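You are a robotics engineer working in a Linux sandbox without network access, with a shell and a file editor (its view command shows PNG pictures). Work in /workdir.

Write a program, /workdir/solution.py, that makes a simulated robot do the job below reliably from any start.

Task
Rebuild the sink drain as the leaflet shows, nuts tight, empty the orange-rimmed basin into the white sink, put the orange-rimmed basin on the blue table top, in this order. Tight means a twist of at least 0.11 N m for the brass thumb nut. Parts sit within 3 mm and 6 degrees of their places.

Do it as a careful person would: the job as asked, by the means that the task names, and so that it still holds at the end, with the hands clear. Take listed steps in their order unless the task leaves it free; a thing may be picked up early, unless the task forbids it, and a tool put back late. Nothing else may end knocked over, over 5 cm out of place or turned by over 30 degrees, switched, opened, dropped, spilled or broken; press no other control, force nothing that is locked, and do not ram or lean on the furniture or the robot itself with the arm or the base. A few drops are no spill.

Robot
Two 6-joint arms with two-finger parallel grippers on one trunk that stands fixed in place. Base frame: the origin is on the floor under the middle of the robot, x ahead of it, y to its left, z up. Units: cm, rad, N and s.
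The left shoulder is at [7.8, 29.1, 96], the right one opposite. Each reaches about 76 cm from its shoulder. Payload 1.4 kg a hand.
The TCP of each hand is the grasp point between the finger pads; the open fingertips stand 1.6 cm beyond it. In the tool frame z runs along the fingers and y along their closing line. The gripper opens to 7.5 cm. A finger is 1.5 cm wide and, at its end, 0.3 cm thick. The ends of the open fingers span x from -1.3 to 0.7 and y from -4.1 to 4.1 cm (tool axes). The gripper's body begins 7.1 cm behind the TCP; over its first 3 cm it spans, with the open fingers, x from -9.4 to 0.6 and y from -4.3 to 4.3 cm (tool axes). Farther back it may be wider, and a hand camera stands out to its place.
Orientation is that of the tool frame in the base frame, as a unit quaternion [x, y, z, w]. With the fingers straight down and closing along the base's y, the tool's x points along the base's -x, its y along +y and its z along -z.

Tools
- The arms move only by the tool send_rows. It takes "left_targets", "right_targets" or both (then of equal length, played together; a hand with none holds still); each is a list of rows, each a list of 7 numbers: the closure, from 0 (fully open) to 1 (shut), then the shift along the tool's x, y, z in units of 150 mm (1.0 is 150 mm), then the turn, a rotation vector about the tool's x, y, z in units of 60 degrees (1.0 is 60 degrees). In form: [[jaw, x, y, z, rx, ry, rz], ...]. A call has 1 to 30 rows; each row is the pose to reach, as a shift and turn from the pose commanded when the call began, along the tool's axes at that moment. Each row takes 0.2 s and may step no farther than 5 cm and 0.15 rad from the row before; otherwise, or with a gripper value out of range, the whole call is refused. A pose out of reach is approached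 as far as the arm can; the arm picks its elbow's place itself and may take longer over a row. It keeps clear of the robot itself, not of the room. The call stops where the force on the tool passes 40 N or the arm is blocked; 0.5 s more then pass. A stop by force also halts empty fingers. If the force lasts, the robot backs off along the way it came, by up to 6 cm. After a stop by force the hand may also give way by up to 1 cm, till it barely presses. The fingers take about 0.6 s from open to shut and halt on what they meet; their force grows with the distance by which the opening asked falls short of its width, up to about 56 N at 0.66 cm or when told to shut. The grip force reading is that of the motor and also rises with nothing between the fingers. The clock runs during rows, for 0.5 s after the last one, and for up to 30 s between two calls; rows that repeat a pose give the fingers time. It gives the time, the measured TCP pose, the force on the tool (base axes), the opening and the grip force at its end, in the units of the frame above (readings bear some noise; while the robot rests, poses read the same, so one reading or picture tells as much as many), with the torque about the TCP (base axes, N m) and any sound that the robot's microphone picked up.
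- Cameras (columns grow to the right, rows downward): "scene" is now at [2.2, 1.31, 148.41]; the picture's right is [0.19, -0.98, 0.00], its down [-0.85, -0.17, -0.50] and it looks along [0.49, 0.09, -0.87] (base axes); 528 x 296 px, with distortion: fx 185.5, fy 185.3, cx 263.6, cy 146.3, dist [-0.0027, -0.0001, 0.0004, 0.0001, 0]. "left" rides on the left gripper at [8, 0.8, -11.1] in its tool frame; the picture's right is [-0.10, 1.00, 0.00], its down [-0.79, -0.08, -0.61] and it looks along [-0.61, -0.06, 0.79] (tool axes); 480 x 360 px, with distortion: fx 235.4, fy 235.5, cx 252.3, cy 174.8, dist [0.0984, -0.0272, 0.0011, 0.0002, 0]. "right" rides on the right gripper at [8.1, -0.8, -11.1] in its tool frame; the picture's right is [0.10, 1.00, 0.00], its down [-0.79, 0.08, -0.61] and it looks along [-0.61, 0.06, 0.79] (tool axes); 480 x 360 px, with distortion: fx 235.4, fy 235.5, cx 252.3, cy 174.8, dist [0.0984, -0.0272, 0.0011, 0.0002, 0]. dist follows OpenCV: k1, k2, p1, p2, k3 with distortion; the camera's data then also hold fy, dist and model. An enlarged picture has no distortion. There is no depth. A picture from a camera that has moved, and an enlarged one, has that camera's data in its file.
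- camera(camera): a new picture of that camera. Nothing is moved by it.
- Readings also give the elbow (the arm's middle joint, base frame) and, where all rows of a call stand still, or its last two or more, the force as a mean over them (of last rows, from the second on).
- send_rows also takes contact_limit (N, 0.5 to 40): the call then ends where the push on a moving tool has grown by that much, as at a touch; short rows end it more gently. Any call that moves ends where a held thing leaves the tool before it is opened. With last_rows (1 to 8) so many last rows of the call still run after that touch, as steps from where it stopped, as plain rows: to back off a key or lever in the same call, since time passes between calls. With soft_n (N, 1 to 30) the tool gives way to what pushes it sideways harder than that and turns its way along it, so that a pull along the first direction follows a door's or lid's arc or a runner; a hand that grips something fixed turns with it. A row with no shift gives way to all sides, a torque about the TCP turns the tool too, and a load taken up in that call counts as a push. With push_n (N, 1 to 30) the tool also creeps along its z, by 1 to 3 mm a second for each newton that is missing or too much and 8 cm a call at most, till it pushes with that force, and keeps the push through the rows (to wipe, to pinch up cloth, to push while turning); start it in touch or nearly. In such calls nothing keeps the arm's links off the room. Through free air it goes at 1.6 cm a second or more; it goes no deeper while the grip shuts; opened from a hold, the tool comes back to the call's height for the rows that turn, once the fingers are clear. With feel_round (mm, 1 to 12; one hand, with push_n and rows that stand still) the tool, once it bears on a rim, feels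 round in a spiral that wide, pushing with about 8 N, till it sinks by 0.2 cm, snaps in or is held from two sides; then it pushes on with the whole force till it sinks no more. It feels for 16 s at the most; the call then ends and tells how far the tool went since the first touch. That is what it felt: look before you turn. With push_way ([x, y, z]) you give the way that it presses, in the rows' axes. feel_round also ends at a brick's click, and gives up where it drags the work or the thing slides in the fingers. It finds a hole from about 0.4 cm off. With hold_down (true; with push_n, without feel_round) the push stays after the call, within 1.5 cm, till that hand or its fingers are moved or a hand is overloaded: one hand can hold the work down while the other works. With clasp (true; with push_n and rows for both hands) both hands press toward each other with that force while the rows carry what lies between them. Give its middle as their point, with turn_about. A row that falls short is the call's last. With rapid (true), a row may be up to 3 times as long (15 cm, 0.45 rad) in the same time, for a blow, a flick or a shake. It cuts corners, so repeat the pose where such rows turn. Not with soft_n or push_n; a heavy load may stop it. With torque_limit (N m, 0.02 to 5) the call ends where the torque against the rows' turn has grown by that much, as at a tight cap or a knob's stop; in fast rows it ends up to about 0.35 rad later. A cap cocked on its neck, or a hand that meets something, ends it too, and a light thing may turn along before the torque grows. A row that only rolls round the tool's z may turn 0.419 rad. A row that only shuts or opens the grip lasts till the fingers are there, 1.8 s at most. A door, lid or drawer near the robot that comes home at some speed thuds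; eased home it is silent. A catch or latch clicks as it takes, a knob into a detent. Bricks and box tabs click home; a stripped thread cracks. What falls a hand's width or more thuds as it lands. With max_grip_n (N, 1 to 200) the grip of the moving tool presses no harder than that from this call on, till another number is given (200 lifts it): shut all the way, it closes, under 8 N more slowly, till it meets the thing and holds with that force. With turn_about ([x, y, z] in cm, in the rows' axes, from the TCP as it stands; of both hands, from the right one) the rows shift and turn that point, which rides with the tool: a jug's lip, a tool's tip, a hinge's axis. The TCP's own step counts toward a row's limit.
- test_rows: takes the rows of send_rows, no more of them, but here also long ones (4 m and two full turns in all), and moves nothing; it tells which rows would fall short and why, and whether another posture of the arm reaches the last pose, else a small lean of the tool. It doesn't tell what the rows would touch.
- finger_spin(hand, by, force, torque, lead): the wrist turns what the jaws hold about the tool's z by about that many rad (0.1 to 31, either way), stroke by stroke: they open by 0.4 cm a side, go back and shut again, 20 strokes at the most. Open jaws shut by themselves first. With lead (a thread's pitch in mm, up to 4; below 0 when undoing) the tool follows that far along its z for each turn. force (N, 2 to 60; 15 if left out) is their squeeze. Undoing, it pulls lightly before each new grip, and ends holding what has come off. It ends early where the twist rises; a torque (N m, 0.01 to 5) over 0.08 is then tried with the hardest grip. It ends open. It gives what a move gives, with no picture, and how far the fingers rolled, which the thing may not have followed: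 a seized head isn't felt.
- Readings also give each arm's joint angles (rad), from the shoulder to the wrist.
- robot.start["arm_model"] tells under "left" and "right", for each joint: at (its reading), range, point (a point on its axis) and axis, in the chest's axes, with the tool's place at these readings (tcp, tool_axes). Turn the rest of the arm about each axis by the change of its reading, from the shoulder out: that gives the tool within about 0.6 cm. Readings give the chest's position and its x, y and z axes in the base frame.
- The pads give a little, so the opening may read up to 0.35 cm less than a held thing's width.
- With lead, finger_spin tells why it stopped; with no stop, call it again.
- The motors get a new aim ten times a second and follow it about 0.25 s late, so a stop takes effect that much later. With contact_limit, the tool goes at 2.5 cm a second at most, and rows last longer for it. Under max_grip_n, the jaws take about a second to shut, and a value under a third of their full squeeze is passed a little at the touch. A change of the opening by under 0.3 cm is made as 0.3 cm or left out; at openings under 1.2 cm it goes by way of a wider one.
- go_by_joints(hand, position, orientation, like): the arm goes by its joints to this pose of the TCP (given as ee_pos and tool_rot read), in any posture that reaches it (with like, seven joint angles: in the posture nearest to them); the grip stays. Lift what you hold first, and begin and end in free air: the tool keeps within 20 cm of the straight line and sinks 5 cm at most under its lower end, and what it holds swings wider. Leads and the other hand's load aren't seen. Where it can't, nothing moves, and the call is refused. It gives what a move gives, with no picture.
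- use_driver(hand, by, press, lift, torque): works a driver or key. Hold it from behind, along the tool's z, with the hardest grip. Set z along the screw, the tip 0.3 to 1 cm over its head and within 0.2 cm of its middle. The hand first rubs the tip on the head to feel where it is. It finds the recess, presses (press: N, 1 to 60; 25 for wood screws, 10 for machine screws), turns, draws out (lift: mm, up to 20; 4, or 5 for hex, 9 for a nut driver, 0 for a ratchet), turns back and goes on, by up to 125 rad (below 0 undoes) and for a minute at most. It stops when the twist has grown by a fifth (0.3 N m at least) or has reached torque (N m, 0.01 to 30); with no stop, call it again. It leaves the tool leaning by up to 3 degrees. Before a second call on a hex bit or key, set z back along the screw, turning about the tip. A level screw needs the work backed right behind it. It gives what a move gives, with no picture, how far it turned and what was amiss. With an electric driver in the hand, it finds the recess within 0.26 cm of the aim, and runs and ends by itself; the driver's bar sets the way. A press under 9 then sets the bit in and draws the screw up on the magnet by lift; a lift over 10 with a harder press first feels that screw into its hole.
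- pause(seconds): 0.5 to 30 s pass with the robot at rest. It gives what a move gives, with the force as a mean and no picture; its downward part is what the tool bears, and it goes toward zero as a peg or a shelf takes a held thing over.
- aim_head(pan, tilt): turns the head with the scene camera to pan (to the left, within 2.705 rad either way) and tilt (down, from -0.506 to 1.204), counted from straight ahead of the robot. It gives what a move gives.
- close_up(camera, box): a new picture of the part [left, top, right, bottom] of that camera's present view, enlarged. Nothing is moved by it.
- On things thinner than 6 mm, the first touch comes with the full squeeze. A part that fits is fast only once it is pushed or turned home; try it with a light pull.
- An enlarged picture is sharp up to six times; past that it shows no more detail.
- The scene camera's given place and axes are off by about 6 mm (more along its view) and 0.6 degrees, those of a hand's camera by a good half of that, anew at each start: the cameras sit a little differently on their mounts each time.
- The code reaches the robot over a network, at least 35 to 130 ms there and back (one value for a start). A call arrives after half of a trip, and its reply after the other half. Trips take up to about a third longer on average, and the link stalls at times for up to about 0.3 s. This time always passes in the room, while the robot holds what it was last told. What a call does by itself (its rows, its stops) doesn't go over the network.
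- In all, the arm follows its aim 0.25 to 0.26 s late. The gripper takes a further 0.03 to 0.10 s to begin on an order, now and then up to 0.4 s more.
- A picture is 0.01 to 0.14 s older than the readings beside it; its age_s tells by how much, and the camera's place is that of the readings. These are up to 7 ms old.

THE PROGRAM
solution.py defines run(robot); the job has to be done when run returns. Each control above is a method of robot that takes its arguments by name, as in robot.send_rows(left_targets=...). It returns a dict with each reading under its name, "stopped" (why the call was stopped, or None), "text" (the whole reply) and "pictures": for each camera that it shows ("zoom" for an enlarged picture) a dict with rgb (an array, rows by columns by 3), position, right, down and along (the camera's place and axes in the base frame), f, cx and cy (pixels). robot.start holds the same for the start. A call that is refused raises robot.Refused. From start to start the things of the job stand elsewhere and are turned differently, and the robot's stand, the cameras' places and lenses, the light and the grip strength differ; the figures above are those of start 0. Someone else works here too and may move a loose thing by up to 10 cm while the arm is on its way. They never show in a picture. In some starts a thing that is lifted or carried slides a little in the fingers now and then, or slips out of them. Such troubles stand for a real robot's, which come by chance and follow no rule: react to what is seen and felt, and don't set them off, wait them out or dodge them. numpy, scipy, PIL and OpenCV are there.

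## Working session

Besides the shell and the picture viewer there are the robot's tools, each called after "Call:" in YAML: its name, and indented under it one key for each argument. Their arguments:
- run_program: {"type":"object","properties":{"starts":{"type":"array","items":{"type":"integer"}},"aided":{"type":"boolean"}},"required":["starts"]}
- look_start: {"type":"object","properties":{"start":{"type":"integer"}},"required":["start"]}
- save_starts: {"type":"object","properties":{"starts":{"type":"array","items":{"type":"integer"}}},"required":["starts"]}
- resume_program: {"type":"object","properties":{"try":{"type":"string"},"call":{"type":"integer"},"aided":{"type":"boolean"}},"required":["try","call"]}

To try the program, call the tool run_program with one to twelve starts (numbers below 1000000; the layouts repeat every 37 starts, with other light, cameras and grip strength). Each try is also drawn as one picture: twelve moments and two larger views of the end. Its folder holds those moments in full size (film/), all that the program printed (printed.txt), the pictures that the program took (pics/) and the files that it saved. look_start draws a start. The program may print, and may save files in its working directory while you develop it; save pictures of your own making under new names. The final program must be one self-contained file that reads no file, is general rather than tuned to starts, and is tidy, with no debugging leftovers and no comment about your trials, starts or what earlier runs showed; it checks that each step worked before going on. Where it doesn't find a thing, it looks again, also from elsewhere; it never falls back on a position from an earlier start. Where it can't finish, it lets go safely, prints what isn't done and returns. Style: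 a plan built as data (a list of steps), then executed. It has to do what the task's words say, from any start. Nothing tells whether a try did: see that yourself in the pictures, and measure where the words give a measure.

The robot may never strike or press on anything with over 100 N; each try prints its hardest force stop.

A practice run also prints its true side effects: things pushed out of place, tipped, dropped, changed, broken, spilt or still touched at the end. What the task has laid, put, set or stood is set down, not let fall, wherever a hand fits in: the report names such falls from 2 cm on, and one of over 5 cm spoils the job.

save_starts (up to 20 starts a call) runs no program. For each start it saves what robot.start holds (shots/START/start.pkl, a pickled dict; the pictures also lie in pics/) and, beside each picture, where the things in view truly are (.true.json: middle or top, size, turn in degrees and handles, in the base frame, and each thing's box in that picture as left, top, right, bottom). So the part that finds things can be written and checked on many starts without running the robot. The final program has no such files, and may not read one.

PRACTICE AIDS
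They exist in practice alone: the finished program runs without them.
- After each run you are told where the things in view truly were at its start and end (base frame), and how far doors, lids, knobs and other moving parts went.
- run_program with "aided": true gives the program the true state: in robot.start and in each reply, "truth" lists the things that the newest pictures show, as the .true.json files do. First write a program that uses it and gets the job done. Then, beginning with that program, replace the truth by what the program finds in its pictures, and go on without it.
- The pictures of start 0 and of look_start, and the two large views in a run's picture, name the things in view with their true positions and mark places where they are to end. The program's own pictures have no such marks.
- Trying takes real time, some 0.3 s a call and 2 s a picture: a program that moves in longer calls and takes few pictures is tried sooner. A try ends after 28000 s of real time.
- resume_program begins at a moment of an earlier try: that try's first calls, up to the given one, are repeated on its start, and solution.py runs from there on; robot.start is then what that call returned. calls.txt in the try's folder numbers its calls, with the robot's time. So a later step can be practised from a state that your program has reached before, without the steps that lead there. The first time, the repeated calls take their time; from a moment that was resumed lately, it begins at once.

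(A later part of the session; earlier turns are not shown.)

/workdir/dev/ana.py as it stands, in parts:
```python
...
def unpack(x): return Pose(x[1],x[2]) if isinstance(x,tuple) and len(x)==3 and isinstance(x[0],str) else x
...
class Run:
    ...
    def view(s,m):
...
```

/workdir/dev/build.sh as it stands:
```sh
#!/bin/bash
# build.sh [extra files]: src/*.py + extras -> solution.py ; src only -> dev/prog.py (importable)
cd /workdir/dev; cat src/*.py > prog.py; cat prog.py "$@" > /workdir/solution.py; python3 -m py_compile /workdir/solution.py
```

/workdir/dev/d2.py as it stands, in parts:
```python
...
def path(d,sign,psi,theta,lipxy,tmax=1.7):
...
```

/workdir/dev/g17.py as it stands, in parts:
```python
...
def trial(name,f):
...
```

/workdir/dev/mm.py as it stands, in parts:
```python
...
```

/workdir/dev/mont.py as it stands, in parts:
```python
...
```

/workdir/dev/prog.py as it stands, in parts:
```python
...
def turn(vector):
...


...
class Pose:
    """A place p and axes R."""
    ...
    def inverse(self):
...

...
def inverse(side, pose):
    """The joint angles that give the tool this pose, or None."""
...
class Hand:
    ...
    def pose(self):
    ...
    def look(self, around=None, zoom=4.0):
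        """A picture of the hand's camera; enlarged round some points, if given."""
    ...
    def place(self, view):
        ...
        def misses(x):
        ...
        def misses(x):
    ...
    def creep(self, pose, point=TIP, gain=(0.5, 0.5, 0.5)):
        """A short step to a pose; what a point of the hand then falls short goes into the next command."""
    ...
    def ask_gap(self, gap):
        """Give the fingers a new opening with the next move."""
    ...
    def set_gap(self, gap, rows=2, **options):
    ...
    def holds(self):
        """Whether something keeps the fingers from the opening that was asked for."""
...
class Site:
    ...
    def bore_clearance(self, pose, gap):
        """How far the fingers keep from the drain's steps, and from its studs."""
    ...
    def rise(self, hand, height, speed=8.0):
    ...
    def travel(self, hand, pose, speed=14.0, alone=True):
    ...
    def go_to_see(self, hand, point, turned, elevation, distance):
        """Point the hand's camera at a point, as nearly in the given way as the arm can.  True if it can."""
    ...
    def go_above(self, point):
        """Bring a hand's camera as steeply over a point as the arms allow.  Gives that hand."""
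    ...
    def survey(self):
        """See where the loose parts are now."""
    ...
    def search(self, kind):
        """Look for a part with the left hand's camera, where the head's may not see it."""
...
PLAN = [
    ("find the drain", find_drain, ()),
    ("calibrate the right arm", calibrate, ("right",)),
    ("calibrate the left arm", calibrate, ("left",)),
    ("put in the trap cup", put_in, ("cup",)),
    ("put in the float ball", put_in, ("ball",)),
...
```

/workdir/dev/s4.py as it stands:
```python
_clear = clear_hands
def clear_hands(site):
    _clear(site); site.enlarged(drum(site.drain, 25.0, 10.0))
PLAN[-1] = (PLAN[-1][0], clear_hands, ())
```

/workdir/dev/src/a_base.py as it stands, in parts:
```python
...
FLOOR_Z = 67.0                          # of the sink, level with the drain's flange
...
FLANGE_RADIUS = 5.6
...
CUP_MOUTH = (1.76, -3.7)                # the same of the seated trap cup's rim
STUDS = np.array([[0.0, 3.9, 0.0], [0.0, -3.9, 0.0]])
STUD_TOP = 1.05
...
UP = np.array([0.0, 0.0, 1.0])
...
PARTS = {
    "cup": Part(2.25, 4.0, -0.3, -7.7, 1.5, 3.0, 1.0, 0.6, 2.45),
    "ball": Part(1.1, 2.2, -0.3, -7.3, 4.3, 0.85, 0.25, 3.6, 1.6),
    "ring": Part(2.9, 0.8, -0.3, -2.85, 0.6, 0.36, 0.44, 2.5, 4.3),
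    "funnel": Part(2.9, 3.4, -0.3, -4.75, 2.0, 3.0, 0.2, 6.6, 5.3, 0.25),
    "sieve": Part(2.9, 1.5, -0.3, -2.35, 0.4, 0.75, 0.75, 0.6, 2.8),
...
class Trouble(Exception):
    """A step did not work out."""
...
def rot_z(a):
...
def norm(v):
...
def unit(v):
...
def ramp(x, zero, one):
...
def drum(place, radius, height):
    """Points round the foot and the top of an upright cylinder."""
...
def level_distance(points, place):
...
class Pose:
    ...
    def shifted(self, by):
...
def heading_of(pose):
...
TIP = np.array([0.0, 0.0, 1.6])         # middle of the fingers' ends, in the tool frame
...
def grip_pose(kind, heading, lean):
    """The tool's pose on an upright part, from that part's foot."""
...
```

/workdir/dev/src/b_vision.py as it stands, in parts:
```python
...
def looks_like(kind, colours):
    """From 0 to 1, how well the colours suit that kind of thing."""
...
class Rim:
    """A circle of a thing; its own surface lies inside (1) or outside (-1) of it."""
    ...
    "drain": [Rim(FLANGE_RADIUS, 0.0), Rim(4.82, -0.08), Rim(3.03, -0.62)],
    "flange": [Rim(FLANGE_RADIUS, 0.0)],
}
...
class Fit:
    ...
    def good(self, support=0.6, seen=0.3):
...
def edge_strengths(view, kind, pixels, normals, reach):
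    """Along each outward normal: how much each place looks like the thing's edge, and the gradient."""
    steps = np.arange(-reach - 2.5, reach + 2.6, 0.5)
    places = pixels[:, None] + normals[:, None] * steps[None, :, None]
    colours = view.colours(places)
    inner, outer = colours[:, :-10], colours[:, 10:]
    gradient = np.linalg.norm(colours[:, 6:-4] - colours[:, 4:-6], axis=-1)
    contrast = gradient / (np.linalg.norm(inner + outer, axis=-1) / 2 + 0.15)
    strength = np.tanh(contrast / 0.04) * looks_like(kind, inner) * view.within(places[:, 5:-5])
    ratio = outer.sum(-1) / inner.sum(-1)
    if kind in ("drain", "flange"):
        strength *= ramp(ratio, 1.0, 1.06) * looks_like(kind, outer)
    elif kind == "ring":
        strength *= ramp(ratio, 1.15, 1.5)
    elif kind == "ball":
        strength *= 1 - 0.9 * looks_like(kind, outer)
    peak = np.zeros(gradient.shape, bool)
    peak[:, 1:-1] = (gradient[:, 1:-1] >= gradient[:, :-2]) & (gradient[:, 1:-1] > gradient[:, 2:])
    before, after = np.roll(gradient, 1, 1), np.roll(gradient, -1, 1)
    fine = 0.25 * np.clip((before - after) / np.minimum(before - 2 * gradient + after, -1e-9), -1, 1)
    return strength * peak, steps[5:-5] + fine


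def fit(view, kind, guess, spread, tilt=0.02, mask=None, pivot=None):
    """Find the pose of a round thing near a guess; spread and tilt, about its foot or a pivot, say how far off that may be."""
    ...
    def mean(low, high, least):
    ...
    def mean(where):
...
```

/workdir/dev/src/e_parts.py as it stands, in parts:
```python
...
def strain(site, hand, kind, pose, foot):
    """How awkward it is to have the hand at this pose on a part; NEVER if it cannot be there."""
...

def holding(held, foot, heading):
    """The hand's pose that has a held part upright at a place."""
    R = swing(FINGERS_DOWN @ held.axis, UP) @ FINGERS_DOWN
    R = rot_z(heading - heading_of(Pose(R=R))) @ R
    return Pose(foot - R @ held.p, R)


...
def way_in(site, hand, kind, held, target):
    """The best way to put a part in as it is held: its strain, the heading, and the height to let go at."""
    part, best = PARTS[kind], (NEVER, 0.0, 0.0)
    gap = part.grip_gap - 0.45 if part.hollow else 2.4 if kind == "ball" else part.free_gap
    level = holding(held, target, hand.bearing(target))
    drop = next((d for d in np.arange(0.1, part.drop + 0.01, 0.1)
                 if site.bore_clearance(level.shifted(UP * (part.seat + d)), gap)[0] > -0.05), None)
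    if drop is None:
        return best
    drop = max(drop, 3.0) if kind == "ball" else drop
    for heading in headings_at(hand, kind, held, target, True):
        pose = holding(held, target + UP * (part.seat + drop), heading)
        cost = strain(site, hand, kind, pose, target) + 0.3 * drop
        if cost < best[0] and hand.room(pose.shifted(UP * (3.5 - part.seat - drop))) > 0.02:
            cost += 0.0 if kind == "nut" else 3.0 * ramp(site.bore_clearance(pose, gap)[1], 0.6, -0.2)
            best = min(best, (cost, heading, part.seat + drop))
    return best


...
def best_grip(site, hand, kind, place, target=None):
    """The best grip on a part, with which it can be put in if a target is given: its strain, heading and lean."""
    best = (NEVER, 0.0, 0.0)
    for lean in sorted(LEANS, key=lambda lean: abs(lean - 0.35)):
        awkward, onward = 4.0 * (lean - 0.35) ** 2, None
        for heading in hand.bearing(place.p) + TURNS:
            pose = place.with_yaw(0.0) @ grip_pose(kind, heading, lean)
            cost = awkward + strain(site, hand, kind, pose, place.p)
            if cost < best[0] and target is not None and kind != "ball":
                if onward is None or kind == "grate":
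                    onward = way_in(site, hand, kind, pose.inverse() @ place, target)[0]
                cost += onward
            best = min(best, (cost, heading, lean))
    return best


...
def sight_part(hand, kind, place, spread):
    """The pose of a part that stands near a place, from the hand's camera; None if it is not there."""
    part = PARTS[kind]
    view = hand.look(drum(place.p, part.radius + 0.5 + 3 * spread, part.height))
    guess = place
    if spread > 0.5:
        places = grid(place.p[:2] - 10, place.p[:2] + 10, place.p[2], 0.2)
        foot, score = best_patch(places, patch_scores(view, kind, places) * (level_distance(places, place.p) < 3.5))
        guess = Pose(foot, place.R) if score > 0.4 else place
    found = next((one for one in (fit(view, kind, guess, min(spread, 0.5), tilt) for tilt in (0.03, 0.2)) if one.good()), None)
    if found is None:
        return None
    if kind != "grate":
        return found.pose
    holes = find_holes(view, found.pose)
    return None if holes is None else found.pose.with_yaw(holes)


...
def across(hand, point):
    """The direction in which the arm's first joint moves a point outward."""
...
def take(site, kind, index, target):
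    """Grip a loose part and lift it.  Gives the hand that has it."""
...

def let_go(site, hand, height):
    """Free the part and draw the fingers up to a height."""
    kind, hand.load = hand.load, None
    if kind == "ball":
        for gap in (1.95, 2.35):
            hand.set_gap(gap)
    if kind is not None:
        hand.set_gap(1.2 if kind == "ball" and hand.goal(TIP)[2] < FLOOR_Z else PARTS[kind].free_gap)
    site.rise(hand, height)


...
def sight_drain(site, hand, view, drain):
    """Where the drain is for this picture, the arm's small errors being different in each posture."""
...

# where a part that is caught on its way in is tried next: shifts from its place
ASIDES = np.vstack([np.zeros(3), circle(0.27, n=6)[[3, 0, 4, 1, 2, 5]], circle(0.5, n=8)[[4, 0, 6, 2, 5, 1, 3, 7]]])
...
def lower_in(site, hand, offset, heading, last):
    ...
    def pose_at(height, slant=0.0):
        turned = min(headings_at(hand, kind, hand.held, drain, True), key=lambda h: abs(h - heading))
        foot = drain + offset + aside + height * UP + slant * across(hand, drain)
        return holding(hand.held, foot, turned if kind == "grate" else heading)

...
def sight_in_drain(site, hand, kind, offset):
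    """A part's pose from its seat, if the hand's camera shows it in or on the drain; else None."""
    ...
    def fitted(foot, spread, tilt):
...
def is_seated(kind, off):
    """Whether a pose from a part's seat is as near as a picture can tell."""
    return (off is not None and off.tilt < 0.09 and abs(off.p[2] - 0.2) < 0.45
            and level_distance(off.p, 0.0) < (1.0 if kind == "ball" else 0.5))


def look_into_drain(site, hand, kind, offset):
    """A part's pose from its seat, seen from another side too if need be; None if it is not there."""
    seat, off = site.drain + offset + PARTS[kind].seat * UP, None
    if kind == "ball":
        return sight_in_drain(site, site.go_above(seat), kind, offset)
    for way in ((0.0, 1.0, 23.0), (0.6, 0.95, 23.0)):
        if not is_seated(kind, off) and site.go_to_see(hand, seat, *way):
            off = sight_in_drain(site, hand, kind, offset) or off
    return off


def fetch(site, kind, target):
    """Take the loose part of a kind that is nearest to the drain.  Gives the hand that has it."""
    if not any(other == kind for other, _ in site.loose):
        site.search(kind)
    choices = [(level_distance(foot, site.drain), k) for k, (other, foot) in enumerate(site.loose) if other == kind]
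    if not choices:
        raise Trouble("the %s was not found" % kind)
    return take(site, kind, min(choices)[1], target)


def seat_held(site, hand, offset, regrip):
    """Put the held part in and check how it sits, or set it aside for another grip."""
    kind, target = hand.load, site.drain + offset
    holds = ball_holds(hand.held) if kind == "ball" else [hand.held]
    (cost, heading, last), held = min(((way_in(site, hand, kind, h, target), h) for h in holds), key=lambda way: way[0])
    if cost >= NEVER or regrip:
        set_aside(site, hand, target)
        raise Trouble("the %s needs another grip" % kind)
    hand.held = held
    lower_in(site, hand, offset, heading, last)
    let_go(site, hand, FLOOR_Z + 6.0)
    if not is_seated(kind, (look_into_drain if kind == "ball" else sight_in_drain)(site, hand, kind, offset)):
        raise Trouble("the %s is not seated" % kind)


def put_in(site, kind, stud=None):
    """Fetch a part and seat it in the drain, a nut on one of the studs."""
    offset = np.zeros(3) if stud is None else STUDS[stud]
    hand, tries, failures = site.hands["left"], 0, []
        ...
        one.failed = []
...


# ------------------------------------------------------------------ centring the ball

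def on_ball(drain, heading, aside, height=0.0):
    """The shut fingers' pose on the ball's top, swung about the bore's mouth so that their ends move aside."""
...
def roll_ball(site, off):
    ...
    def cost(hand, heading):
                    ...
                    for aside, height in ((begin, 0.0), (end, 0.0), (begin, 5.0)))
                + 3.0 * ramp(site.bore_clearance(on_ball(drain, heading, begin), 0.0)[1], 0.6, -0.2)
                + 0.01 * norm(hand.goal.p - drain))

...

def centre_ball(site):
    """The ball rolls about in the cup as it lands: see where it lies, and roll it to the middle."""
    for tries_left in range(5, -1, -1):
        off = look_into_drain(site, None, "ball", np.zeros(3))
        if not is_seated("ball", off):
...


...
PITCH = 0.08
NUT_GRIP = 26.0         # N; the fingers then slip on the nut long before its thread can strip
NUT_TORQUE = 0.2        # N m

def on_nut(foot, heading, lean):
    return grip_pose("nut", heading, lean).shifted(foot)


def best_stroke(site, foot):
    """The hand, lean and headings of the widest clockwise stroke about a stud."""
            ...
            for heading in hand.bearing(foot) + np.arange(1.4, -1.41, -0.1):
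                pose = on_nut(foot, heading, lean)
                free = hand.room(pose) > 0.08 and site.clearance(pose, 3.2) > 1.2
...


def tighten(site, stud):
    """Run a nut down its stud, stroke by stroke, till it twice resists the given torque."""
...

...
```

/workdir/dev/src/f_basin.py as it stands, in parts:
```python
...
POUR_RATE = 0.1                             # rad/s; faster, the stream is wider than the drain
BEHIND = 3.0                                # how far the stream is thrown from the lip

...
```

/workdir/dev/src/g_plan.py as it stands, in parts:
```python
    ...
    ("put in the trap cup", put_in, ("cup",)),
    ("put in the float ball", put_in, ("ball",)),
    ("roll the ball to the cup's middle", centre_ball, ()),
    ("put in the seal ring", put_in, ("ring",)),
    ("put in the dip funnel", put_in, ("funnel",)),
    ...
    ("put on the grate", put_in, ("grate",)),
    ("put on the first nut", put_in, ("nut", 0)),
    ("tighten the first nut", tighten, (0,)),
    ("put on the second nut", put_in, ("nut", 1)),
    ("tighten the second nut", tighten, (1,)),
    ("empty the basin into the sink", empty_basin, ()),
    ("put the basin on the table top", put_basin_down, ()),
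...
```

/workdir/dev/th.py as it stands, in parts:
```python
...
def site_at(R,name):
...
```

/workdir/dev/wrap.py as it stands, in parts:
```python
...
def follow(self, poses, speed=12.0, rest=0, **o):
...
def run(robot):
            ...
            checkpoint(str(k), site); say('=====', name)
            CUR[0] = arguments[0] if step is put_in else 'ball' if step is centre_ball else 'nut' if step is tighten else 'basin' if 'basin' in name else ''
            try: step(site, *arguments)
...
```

View /workdir/m.png

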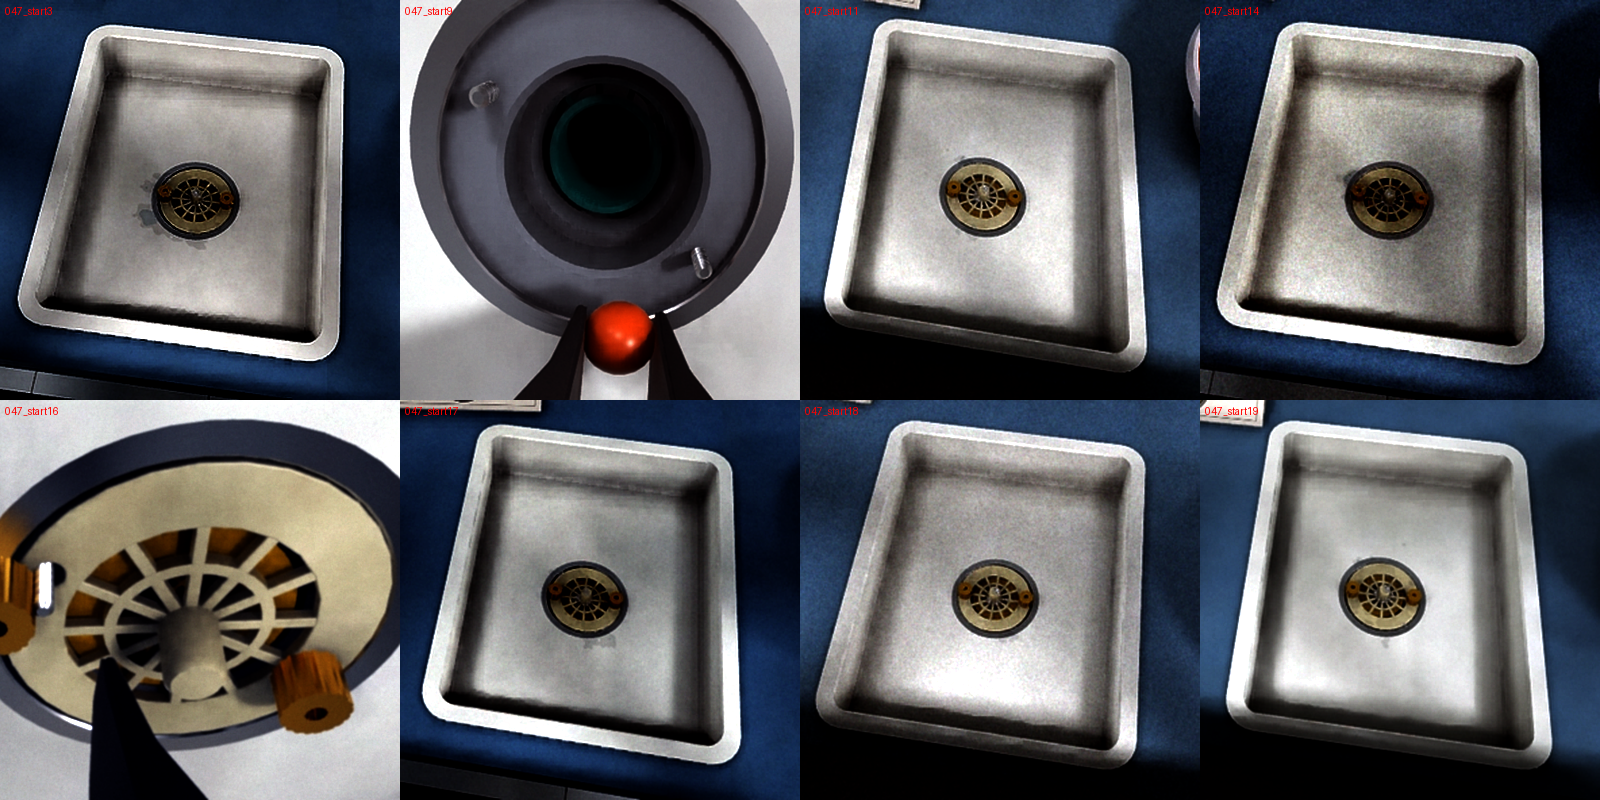

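```bash
cd /workdir/dev && python3 - <<'EOF'
p='src/b_vision.py'; s=open(p).read()
s=s.replace('''"flange": [Rim(FLANGE_RADIUS, 0.0)],''','''"flange": [Rim(FLANGE_RADIUS, 0.0), Rim(4.82, -0.08, 1, "far")],''')
s=s.replace('''strength *= ramp(ratio, 1.0, 1.06) * looks_like(kind, outer)''','''strength *= np.maximum(ramp(ratio, 1.0, 1.06), 0.5 * (kind == "flange")) * looks_like(kind, outer)''')
open(p,'w').write(s)

p='src/e_parts.py'; s=open(p).read()
s=s.replace('''    found = next((one for one in (fit(view, kind, guess, min(spread, 0.5), tilt) for tilt in (0.03, 0.2)) if one.good()), None)
''','''    fits = (fit(view, kind, guess, min(spread, most), tilt) for most, tilt in ((0.5, 0.03), (1.0, 0.03), (0.5, 0.2)))
    found = next((one for one in fits if one.good(0.45 if kind in ("ring", "ball") else 0.6)), None)
''')
s=s.replace('''            cost = awkward + strain(site, hand, kind, pose, place.p)
''','''            cost = awkward + strain(site, hand, kind, pose, place.p)
            if cost < best[0] and level_distance(place.p, site.drain) < 7.0:
                cost += at_studs(site, pose, PARTS[kind].free_gap)
''')
s=s.replace('''def holding(held, foot, heading):''','''def at_studs(site, pose, gap):
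    """How awkward it is to have the fingers so near to the drain's studs."""
    return 3.0 * ramp(site.bore_clearance(pose, gap)[1], 0.6, -0.2)


def holding(held, foot, heading):''')
s=s.replace('''            cost += 0.0 if kind == "nut" else 3.0 * ramp(site.bore_clearance(pose, gap)[1], 0.6, -0.2)
            best = min(best, (cost, heading, part.seat + drop))''','''            best = min(best, (cost + at_studs(site, pose, gap), heading, part.seat + drop))''')
s=s.replace('''                + 3.0 * ramp(site.bore_clearance(on_ball(drain, heading, begin), 0.0)[1], 0.6, -0.2)
                + 0.01 * norm(hand.goal.p - drain))''','''                + at_studs(site, on_ball(drain, heading, begin), 0.0) + 0.01 * norm(hand.goal.p - drain))''')
s=s.replace('''def let_go(site, hand, height):
    """Free the part and draw the fingers up to a height."""
    kind, hand.load = hand.load, None
    if kind == "ball":
        for gap in (1.95, 2.35):
            hand.set_gap(gap)
    if kind is not None:
        hand.set_gap(1.2 if kind == "ball" and hand.goal(TIP)[2] < FLOOR_Z else PARTS[kind].free_gap)
    site.rise(hand, height)
''','''def free_ball(hand):
    """Open the fingers just enough for the ball, higher up if the cup's wall is in their way, and shut them behind it."""
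    for _ in range(3):
        for gap in (1.95, 2.35, 1.2):
            hand.set_gap(gap)
        if not hand.holds():
            return
        hand.creep(hand.goal.shifted(0.5 * UP))
    raise Trouble("the ball stays between the fingers")


def let_go(site, hand, height):
    """Free the part and draw the fingers up to a height."""
    if hand.load == "ball" and hand.goal(TIP)[2] < FLOOR_Z - 1.0:
        free_ball(hand)
    elif hand.load is not None:
        for gap in (1.95, 2.35) * (hand.load == "ball") + (PARTS[hand.load].free_gap,):
            hand.set_gap(gap)
    hand.load = None
    site.rise(hand, height)
''')
s=s.replace('''# where a part that is caught on its way in is tried next: shifts from its place''','''# where a part that is caught on its way in is tried next: shifts from its place, x along the hand's heading''')
s=s.replace('''foot = drain + offset + aside + height''','''foot = drain + offset + rot_z(heading) @ aside + height''')
s=s.replace('''    return (off is not None and off.tilt < 0.09 and abs(off.p[2] - 0.2) < 0.45
''','''    return (off is not None and off.tilt < 0.09 and -0.25 - 0.5 * (kind == "nut") < off.p[2] < 0.65
''')
a=s.index('def put_in('); b=s.index('# ------------------------------------------------------------------ centring the ball')
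s=s[:a]+'''def take_up(site, kind, offset, doubt):
    """Get a part into a hand, and give that hand; None if the part, being in doubt, is found to be seated."""
    site.survey()
    off = look_into_drain(site, kind, offset) if doubt and site.misses(kind) else None
    if is_seated(kind, off):
        return None
    if off is not None:
        site.loose.append((kind, site.drain + offset + PARTS[kind].seat * UP + off.p))
    if not any(other == kind for other, _ in site.loose):
        site.search(kind)
    choices = [(level_distance(foot, site.drain), k) for k, (other, foot) in enumerate(site.loose) if other == kind]
    if not choices:
        raise Trouble("the %s was not found" % kind)
    return take(site, kind, min(choices)[1], site.drain + offset)


def put_in(site, kind, offset=np.zeros(3), finish=None):
    """Fetch a part, seat it at an offset from the drain's middle, and finish the work on it; try again where that fails."""
    hand, tries = None, 0
    for one in site.hands.values():
        one.failed = []
    for failures in range(7):
        try:
            if hand is None:
                hand, tries = take_up(site, kind, offset, failures > 0), 0
            if hand is not None:
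                tries += 1
                seat_held(site, hand, offset, tries > 2)
            if finish is not None:
                finish(site, offset)
            return site.fitted.append(kind)
        except Trouble:
            if failures == 6:
                raise
            hand = None
            for one in site.hands.values():
                one.failed.append(one.goal)
                if one.holds():
                    hand = one
                else:
                    let_go(site, one, one.goal(TIP)[2] + 2.0 * (one.goal(TIP)[2] < 82))


'''+s[b:]
a=s.index('def fetch('); b=s.index('def seat_held(')
s=s[:a]+s[b:]
a=s.index('def look_into_drain('); b=s.index('def seat_held(')
s=s[:a]+'''def look_into_drain(site, kind, offset):
    """A part's pose from its seat, seen from another side too if need be; None if it is not there."""
    seat, off = site.drain + offset + PARTS[kind].seat * UP, None
    if kind == "ball":
        return sight_in_drain(site, site.go_above(seat), kind, offset)
    for hand in site.hands.values():
        for way in ((0.0, 1.0, 23.0), (0.6 * hand.side, 0.95, 23.0)):
            if not is_seated(kind, off) and (off is None or hand.name == "left") and site.go_to_see(hand, seat, *way):
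                off = sight_in_drain(site, hand, kind, offset) or off
    return off


'''+s[b:]
s=s.replace('''    if not is_seated(kind, (look_into_drain if kind == "ball" else sight_in_drain)(site, hand, kind, offset)):
''','''    if kind != "ball" and not is_seated(kind, sight_in_drain(site, hand, kind, offset)):
''')
s=s.replace('''def centre_ball(site):''','''def centre_ball(site, offset):''').replace('''look_into_drain(site, None, "ball", np.zeros(3))''','''look_into_drain(site, "ball", offset)''')
a=s.index('def tighten(')
s=s[:a]+'''def run_down(hand, pose_at, headings):
    """Turn the nut between the fingers, stroke by stroke, till it twice resists the given torque."""
    turned, stops = 0.0, 0
    while stops < 2:
        if turned > 2 * np.pi * 12:
            raise Trouble("the nut does not get tight")
        poses = [pose_at(heading, -min(0.5, PITCH * turned / (2 * np.pi))) for heading in headings]
        hand.ask_gap(PARTS["nut"].free_gap)
        back = [pose for pose, heading in zip(poses, headings) if heading > heading_of(hand.goal)][::-1]
        hand.follow([hand.goal] + (back or poses[:1]), 12.0)
        hand.creep(poses[0])
        hand.ask_gap(0.0)
        whole = hand.follow(poses, 12.0, max_grip_n=NUT_GRIP, torque_limit=NUT_TORQUE)
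        if not 1.3 < hand.gap < 2.0:
            raise Trouble("the nut is not between the fingers")
        turned += headings[0] - heading_of(hand.pose())
        stops = 0 if whole else stops + 1


def tighten(site, offset):
    """Bring a hand down over the nut on a stud, and turn it tight."""
    part, drain = PARTS["nut"], site.drain
    hand, lean, headings = best_stroke(site, drain + offset - 0.3 * UP)
    middle = headings[len(headings) // 2]

    def pose_at(heading, height, slant=0.0):
        return grip_pose("nut", heading, lean).shifted(drain + offset + UP * (part.seat + height) + slant * across(hand, drain))

    hand.ask_gap(part.free_gap)
    site.travel(hand, pose_at(middle, 3.4, 0.8))
    for height, slant in ((2.5, 0.5), (1.8, 0.25), (1.2, 0.1), (0.6, 0.0), (0.0, 0.0)):
        miss = hand.creep(pose_at(middle, height, slant))
        if height == 1.8:
            drain = sight_drain(site, hand, hand.look(drum(drain, 6.0, 1.5)), drain)
    try:
        if miss[2] < -0.6:
            raise Trouble("the fingers did not get down to the nut")
        run_down(hand, pose_at, headings)
    finally:
        hand.set_gap(part.free_gap, max_grip_n=200)
        site.rise(hand, FLOOR_Z + 6.0)
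'''
s=s.replace('''def on_nut(foot, heading, lean):
    return grip_pose("nut", heading, lean).shifted(foot)


''','').replace('pose = on_nut(foot, heading, lean)','pose = grip_pose("nut", heading, lean).shifted(foot)')
open(p,'w').write(s)

p='src/g_plan.py'; s=open(p).read()
s=s.replace('''    ("put in the float ball", put_in, ("ball",)),
    ("roll the ball to the cup's middle", centre_ball, ()),
''','''    ("put in the float ball and centre it", put_in, ("ball", MIDDLE, centre_ball)),
''').replace('''    ("put on the first nut", put_in, ("nut", 0)),
    ("tighten the first nut", tighten, (0,)),
    ("put on the second nut", put_in, ("nut", 1)),
    ("tighten the second nut", tighten, (1,)),
''','''    ("put on the first nut and tighten it", put_in, ("nut", STUDS[0], tighten)),
    ("put on the second nut and tighten it", put_in, ("nut", STUDS[1], tighten)),
''')
open(p,'w').write(s)
p='src/e_parts.py'; s=open(p).read()
s=s.replace('def put_in(site, kind, offset=np.zeros(3), finish=None)','def put_in(site, kind, offset=MIDDLE, finish=None)')
open(p,'w').write(s)
p='src/a_base.py'; s=open(p).read()
s=s.replace('''STUDS = np.array(''','''MIDDLE = np.zeros(3)                    # places in the drain, from its middle
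STUDS = np.array(''')
open(p,'w').write(s)
p='src/f_basin.py'; s=open(p).read()
s=s.replace('BEHIND = 3.0 ','BEHIND = 2.4 ')
open(p,'w').write(s)
p='wrap.py'; s=open(p).read()
s=s.replace("""'ball' if step is centre_ball else 'nut' if step is tighten else 'basin'""","'basin'")
open(p,'w').write(s)
EOF
./build.sh dbg.py wrap.py s4.py; python3 - <<'EOF'
import sys; sys.path.insert(0,'/workdir/dev')
import os; os.chdir('/workdir/dev')
from g17 import *
E=trial('now',lambda v,g,m,k:fit(v,'flange',g,0.3,0.01,m))
H=np.array([unit((v.camera.axis*[1,1,0])) for v in V])
al=(E[:,:3]*H).sum(1); ac=np.cross(H,E[:,:3])[:,2]; K=np.array([c[1] for c in sel])
for k in PARTS: print(k,(K==k).sum(),'along %.2f +- %.2f across %.2f +- %.2f'%(al[K==k].mean(),al[K==k].std(),ac[K==k].mean(),ac[K==k].std()))
R=Run('47.19'); f=R.fits[97]; v=R.view(f['view']); r=fit(v,'nut',unpack(f['guess']),1.0,0.03); print(r.pose.p,r.support)
EOF
```

```text
now | low: med 0.12 90% 0.19 max 0.31 sup 0.90 min 0.56 | rest: med 0.11 90% 0.18 max 0.22 z -0.21 [('43.8', 90, np.float64(0.31))]
cup 22 along -0.08 +- 0.06 across -0.02 +- 0.05
ball 13 along -0.07 +- 0.07 across -0.02 +- 0.05
ring 23 along -0.03 +- 0.08 across -0.04 +- 0.08
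funnel 18 along -0.00 +- 0.09 across 0.01 +- 0.07
sieve 17 along -0.04 +- 0.04 across -0.01 +- 0.07
grate 117 along -0.04 +- 0.12 across 0.02 +- 0.08
nut 59 along 0.00 +- 0.10 across -0.03 +- 0.07
[21.33  9.01 73.87] 0.4642857142857143
```

```bash
cd /workdir/dev && python3 - <<'EOF'
p='src/e_parts.py'; s=open(p).read()
a=s.index('def look_into_drain('); b=s.index('def seat_held(')
s=s[:a]+'''def look_into_drain(site, kind, offset):
    """A part's pose from its seat, seen from another side too if need be; None if it is not there."""
    seat, off = site.drain + offset + PARTS[kind].seat * UP, None
    if kind == "ball":
        return sight_in_drain(site, site.go_above(seat), kind, offset)
    hand = site.hands["left" if seat[1] > 0 else "right"]
    for way in ((0.0, 1.0, 23.0), (0.6 * hand.side, 0.95, 23.0)):
        if not is_seated(kind, off) and site.go_to_see(hand, seat, *way):
            off = sight_in_drain(site, hand, kind, offset) or off
    return off


'''+s[b:]
open(p,'w').write(s)
EOF
cd ../runs; for f in $(grep -l "slipped" 0[34]*/lines.txt); do echo "== $f"; grep -v "fit#" $f | grep -B4 -A1 "TROUBLE.*slipped" | cut -c1-210 | grep -v creep; done 2>/dev/null | tail -70
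```

```text
== 030_start5/lines.txt
[153 259s p41] < sight_part L funnel P[59.12  9.05 74.06] t0.01 0.30 = P[59.11  9.   74.03] t0.01  funnel[60.   8.3 75.7] y28.0 t0
[156 262s p41] set_gap l 3.90 -> 3.72 0N funnel[60.1  8.3 75.7] y29.0 t0
[157 263s p41] TROUBLE the funnel slipped out of the fingers funnel[59.4  8.6 75.7] y29.0 t2
[157 263s p41] > let_go  L 80.53
== 039_start1/lines.txt
[161 248s p41] set_gap l 3.90 -> 3.63 0N funnel[63.5 16.6 75.8] y-50.0 t0
[163 249s p42] sight_held True p42 moved [ 0.51 -0.04  0.16] held [63.9  15.66 74.03] ax[ 1.9 -0.5] yaw -0.1 funnel[62.9 16.8 75.8] y-50.0 t2
[163 249s p42] < take = L  funnel[62.9 16.8 75.8] y-50.0 t2
[163 249s p42] > lower_in  L [0. 0. 0.] -0.31 -4.65
[164 252s p42] TROUBLE the funnel slipped out of the fingers funnel[62.9 17.3 75.7] y-53.0 t0
[164 252s p42] > let_go  L 75.74
== 041_start2/lines.txt
[234 390s p45] set_gap r 4.30 -> 3.96 0N ring[36.3 16.5 74.4] y88.0 t1
[236 391s p46] sight_held True p46 moved [-0.09 -0.02 -0.03] held [35.01 14.8  75.4 ] ax[-0.3 -0.3] yaw -0.1 ring[36.1 16.2 75. ] y88.0 t1
[236 391s p46] < take = R (1.2s) ring[36.1 16.2 75. ] y88.0 t1
[236 391s p46] > lower_in  R [0. 0. 0.] 0.88 -2.75
[237 395s p46] TROUBLE the ring slipped out of the fingers ring[51.3 -4.4 69.9] y82.0 t2
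[237 395s p46] > let_go  L 96.40
== 041_start8/lines.txt
[140 233s p39] set_gap r 4.30 -> 3.84 0N ring[26.7 24.  74.5] y95.0 t2
[142 234s p40] sight_held True p40 moved [-0.25  0.05 -0.14] held [25.77 23.99 74.84] ax[1.7 0.1] yaw 0.0 ring[26.5 23.3 74.5] y95.0 t2
[142 234s p40] < take = R  ring[26.5 23.3 74.5] y95.0 t2
[142 234s p40] > lower_in  R [0. 0. 0.] 0.11 -2.75
[143 239s p40] TROUBLE the ring slipped out of the fingers ring[33.9  9.  67.2] y-67.0 t180
[143 239s p40] > let_go  L 96.40
== 047_start16/lines.txt
[241 394s p52] set_gap l 2.80 -> 2.39 0N sieve[43.5 38.8 74.8] y-1.0 t3
[243 395s p53] sight_held True p53 moved [ 0.09 -0.02  0.02] held [42.77 37.51 75.22] ax[ 0.1 -0.1] yaw 0.4 sieve[42.9 38.6 76.2] y-1.0 t2
[243 395s p53] < take = L  sieve[42.9 38.6 76.2] y-1.0 t2
[243 395s p53] > lower_in  L [0. 0. 0.] -0.53 -2.25
[245 403s p53] TROUBLE the sieve slipped out of the fingers sieve[59.8 17.5 74.7] y-24.0 t0
[245 403s p53] > let_go  L 73.36
```

```bash
cd /workdir/dev && python3 - <<'EOF'
from ana import *
R=Run('47.16')
for i in range(240,246):
    c=R.calls[i]; r=c[2]
    print(i+1,c[0],len(c[1].get('left_targets',[])),r.get('clock'),r.get('left_ee_pos'),r.get('left_finger_gap'),r.get('stopped'),[ (t['name'].split()[-1],t['centre'],t['tilt']) for t in r.get('truth',[]) if 'sieve' in t['name'] or 'grate' in t['name'] or 'nut' in t['name']])
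    if i in(243,244): print(r['text'][-400:])
EOF
grep -v "fit#" ../runs/047_start16/lines.txt | sed -n '/put in the hair sieve/,/put on the grate/p' | grep -E "best_hand|survey|sight_held|set_gap" | cut -c1-200
```

```text
241 send_rows 2 394.0 [42.96, 38.83, 76.31] 2.39 None [('sieve', [43.5, 38.8, 74.8], 3), ('grate', [56.6, 23.1, 75.1], 0), ('nut', [31.8, 8.4, 74.7], 0), ('nut', [58.3, 32.9, 74.7], 0)]
242 send_rows 4 395.4 [42.39, 38.68, 77.74] 2.42 None [('sieve', [42.9, 38.6, 76.2], 2), ('grate', [56.6, 23.1, 75.1], 0), ('nut', [31.8, 8.4, 74.7], 0), ('nut', [58.3, 32.9, 74.7], 0)]
243 close_up 0 None None None None [('sieve', [42.9, 38.6, 76.2], 2), ('grate', [56.6, 23.1, 75.1], 0), ('nut', [31.8, 8.4, 74.7], 0), ('nut', [58.3, 32.9, 74.7], 0)]
244 send_rows 30 402.3 [52.71, -8.29, 74.04] 2.76 None [('sieve', [59.8, 17.5, 74.7], 0), ('grate', [56.6, 23.3, 75.1], 0), ('nut', [31.8, 8.4, 74.7], 0), ('nut', [58.3, 32.9, 74.7], 0)]
: [-0.4, -0.1, 0.6]
right_wrist_torque: [0.01, 0.03, 0.01]
right_finger_gap: 2.54
right_grasp_force: 0.0
right_joint angles: [-1.108, 0.017, 0.0, 1.834, 1.304, 1.614, 0.019]
right_elbow: [7.1, -32.19, 122.4]
left joints allow a turn about the tool's z of: [2.269, -1.92]
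chest position: [0.01, 0.01, 95.99]
chest axes: [[1.0, 0.0, 0.0], [0.0, 1.0, 0.0], [0.0, 0.0, 1.0]]
head pan, tilt: [0.15, 1.002]
245 send_rows 2 403.3 [52.08, -9.59, 73.2] 2.76 None [('sieve', [59.8, 17.5, 74.7], 0), ('grate', [56.6, 23.3, 75.1], 0), ('nut', [31.8, 8.4, 74.7], 0), ('nut', [58.3, 32.9, 74.7], 0)]
 [0.1, -0.5, -0.4]
right_wrist_torque: [-0.02, -0.02, 0.0]
right_finger_gap: 2.54
right_grasp_force: 0.0
right_joint angles: [-1.108, 0.017, 0.0, 1.834, 1.304, 1.614, 0.019]
right_elbow: [7.1, -32.19, 122.4]
left joints allow a turn about the tool's z of: [2.269, -1.92]
chest position: [0.01, 0.01, 95.99]
chest axes: [[1.0, 0.0, 0.0], [0.0, 1.0, 0.0], [0.0, 0.0, 1.0]]
head pan, tilt: [0.15, 1.002]
246 send_rows 2 404.5 [52.16, -9.64, 73.24] 0.53 None [('sieve', [59.8, 17.5, 74.7], 0), ('grate', [56.6, 23.3, 75.1], 0), ('nut', [31.8, 8.4, 74.7], 0), ('nut', [58.3, 32.9, 74.7], 0)]
[232 376s p50] survey grate[56.8 22.7] sieve[43.3 38.4] nut[31.7  7.6] nut[58.5 32.6] sieve[43.5 38.7 74.7] y4.0 t0
[232 376s p50] < best_hand  sieve P[43.33 38.43 74.  ] t0.00 [ 52.13 -11.16  67.  ] = (L (0.29 0.22 0.60))  sieve[43.5 38.7 74.7] y4.0 t0
[241 394s p52] set_gap l 2.80 -> 2.39 0N sieve[43.5 38.8 74.8] y-1.0 t3
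[243 395s p53] sight_held True p53 moved [ 0.09 -0.02  0.02] held [42.77 37.51 75.22] ax[ 0.1 -0.1] yaw 0.4 sieve[42.9 38.6 76.2] y-1.0 t2
[246 404s p53] set_gap l 0.60 -> 0.53 0N sieve[59.8 17.5 74.7] y-24.0 t0
[250 414s p54] survey grate[56.8 22.8] sieve[60.1 17. ] nut[31.7  7.6] nut[58.5 32.6] sieve[59.8 17.5 74.7] y-24.0 t0
[250 414s p54] < best_hand  sieve P[60.06 17.   74.  ] t0.00 [ 52.13 -11.16  67.  ] = (L (2.32 0.56 0.55))  sieve[59.8 17.5 74.7] y-24.0 t0
[260 431s p56] set_gap l 2.80 -> 2.45 0N sieve[59.8 17.3 74.8] y-18.0 t2
[262 433s p57] sight_held True p57 moved [0.16 0.04 0.02] held [59.2  16.41 74.99] ax[-0.1 -2.3] yaw 0.1 sieve[59.3 17.5 75.7] y-18.0 t2
[266 439s p58] sight_held True p58 moved [-0.    0.    0.03] held [ 52.58 -10.71  69.27] ax[-0.3  0.5] yaw -85.6 sieve[52.4 -9.4 69.8] y-104.0 t0
[269 441s p59] sight_held True p59 moved [-0.   -0.    0.01] held [ 52.31 -11.07  68.37] ax[-0.5  0. ] yaw -85.8 sieve[52.1 -9.8 68.9] y-104.0 t0
[277 450s p59] set_gap l 0.60 -> 0.65 0N sieve[ 51.9 -10.2  65.5] y-103.0 t0
```

```bash
cd /workdir/dev && python3 - <<'EOF'
from th import *
R=Run('47.16'); site=site_at(R,'9'); h=site.hands['left']
r=R.calls[241][2]; P=Pose(r['left_ee_pos'],Rotation.from_quat(r['left_tool_rot']).as_matrix())
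# command at the start of call 244: from the end of call 245 backwards is unknown; use reading + 0.6 up
C=P.shifted([0.4,0.1,0.55])
for row in R.calls[243][1]['left_targets']:
    Q=C@Pose(np.array(row[1:4])*15,turn(np.array(row[4:])*np.pi/3)); q=inverse(1,Q)
    print(Q(TIP).round(1), None if q is None else q.round(2))
EOF
```

```text
[43.8 39.1 79. ] [-0.24  0.33  2.31 -0.12  1.56 -0.04]
[45.7 37.6 79. ] [-0.19  0.37  2.24 -0.09  1.57 -0.03]
[47.6 35.9 79. ] [-0.14  0.42  2.17 -0.07  1.57 -0.02]
[49.3 34.1 79. ] [-0.09  0.46  2.1  -0.04  1.58 -0.01]
[50.1 33.2 80. ] [-0.07  0.46  2.06  0.01  1.58 -0.01]
[50.9 32.2 80.9] [-0.04  0.46  2.01  0.06  1.58 -0.  ]
[52.4 30.1 80.9] [0.   0.5  1.94 0.08 1.59 0.01]
[53.7 27.9 80.9] [0.05 0.54 1.87 0.11 1.59 0.02]
[54.9 25.5 80.9] [0.1  0.59 1.8  0.14 1.6  0.03]
[55.9 23.  80.9] [0.15 0.63 1.73 0.17 1.6  0.03]
[56.7 20.5 80.9] [0.2  0.67 1.65 0.2  1.61 0.04]
[57.4 17.8 80.9] [0.24 0.71 1.58 0.23 1.61 0.05]
[57.9 15.1 80.9] [0.29 0.75 1.51 0.26 1.62 0.06]
[58.1 12.3 80.9] [0.34 0.79 1.44 0.3  1.62 0.07]
[58.2 10.9 80.1] [0.36 0.82 1.41 0.29 1.63 0.08]
[58.2  9.5 79.2] [0.39 0.86 1.39 0.28 1.63 0.08]
[58.1  8.1 79.2] [0.41 0.88 1.35 0.3  1.63 0.08]
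[58.1  6.6 79.2] [0.44 0.9  1.32 0.31 1.64 0.09]
[57.9  5.2 79.2] [0.46 0.91 1.28 0.33 1.64 0.09]
[57.8  3.8 79.2] [0.48 0.93 1.24 0.35 1.64 0.1 ]
[57.5  2.4 79.2] [0.51 0.95 1.21 0.36 1.64 0.1 ]
[57.2  0.9 79.2] [0.53 0.97 1.17 0.38 1.65 0.11]
[56.8 -0.5 79.2] [0.56 0.99 1.14 0.4  1.65 0.11]
[56.5 -1.9 79.3] [0.58 1.01 1.1  0.42 1.65 0.12]
[56.2 -2.8 77.5] [0.6  1.05 1.1  0.38 1.65 0.12]
[55.8 -3.8 75.8] [0.61 1.09 1.09 0.35 1.66 0.12]
[55.5 -4.7 74.1] [0.63 1.13 1.07 0.32 1.66 0.13]
[54.9 -6.1 73.8] [0.65 1.16 1.04 0.33 1.66 0.13]
[54.4 -7.4 73.5] [0.68 1.18 1.   0.35 1.66 0.13]
[53.7 -8.8 73.2] [0.7  1.2  0.97 0.36 1.67 0.14]
```

```bash
cd /workdir/dev && ./build.sh dbg.py wrap.py s4.py
python3 -m pyflakes prog.py 2>/dev/null
```

```text
(no output)
```

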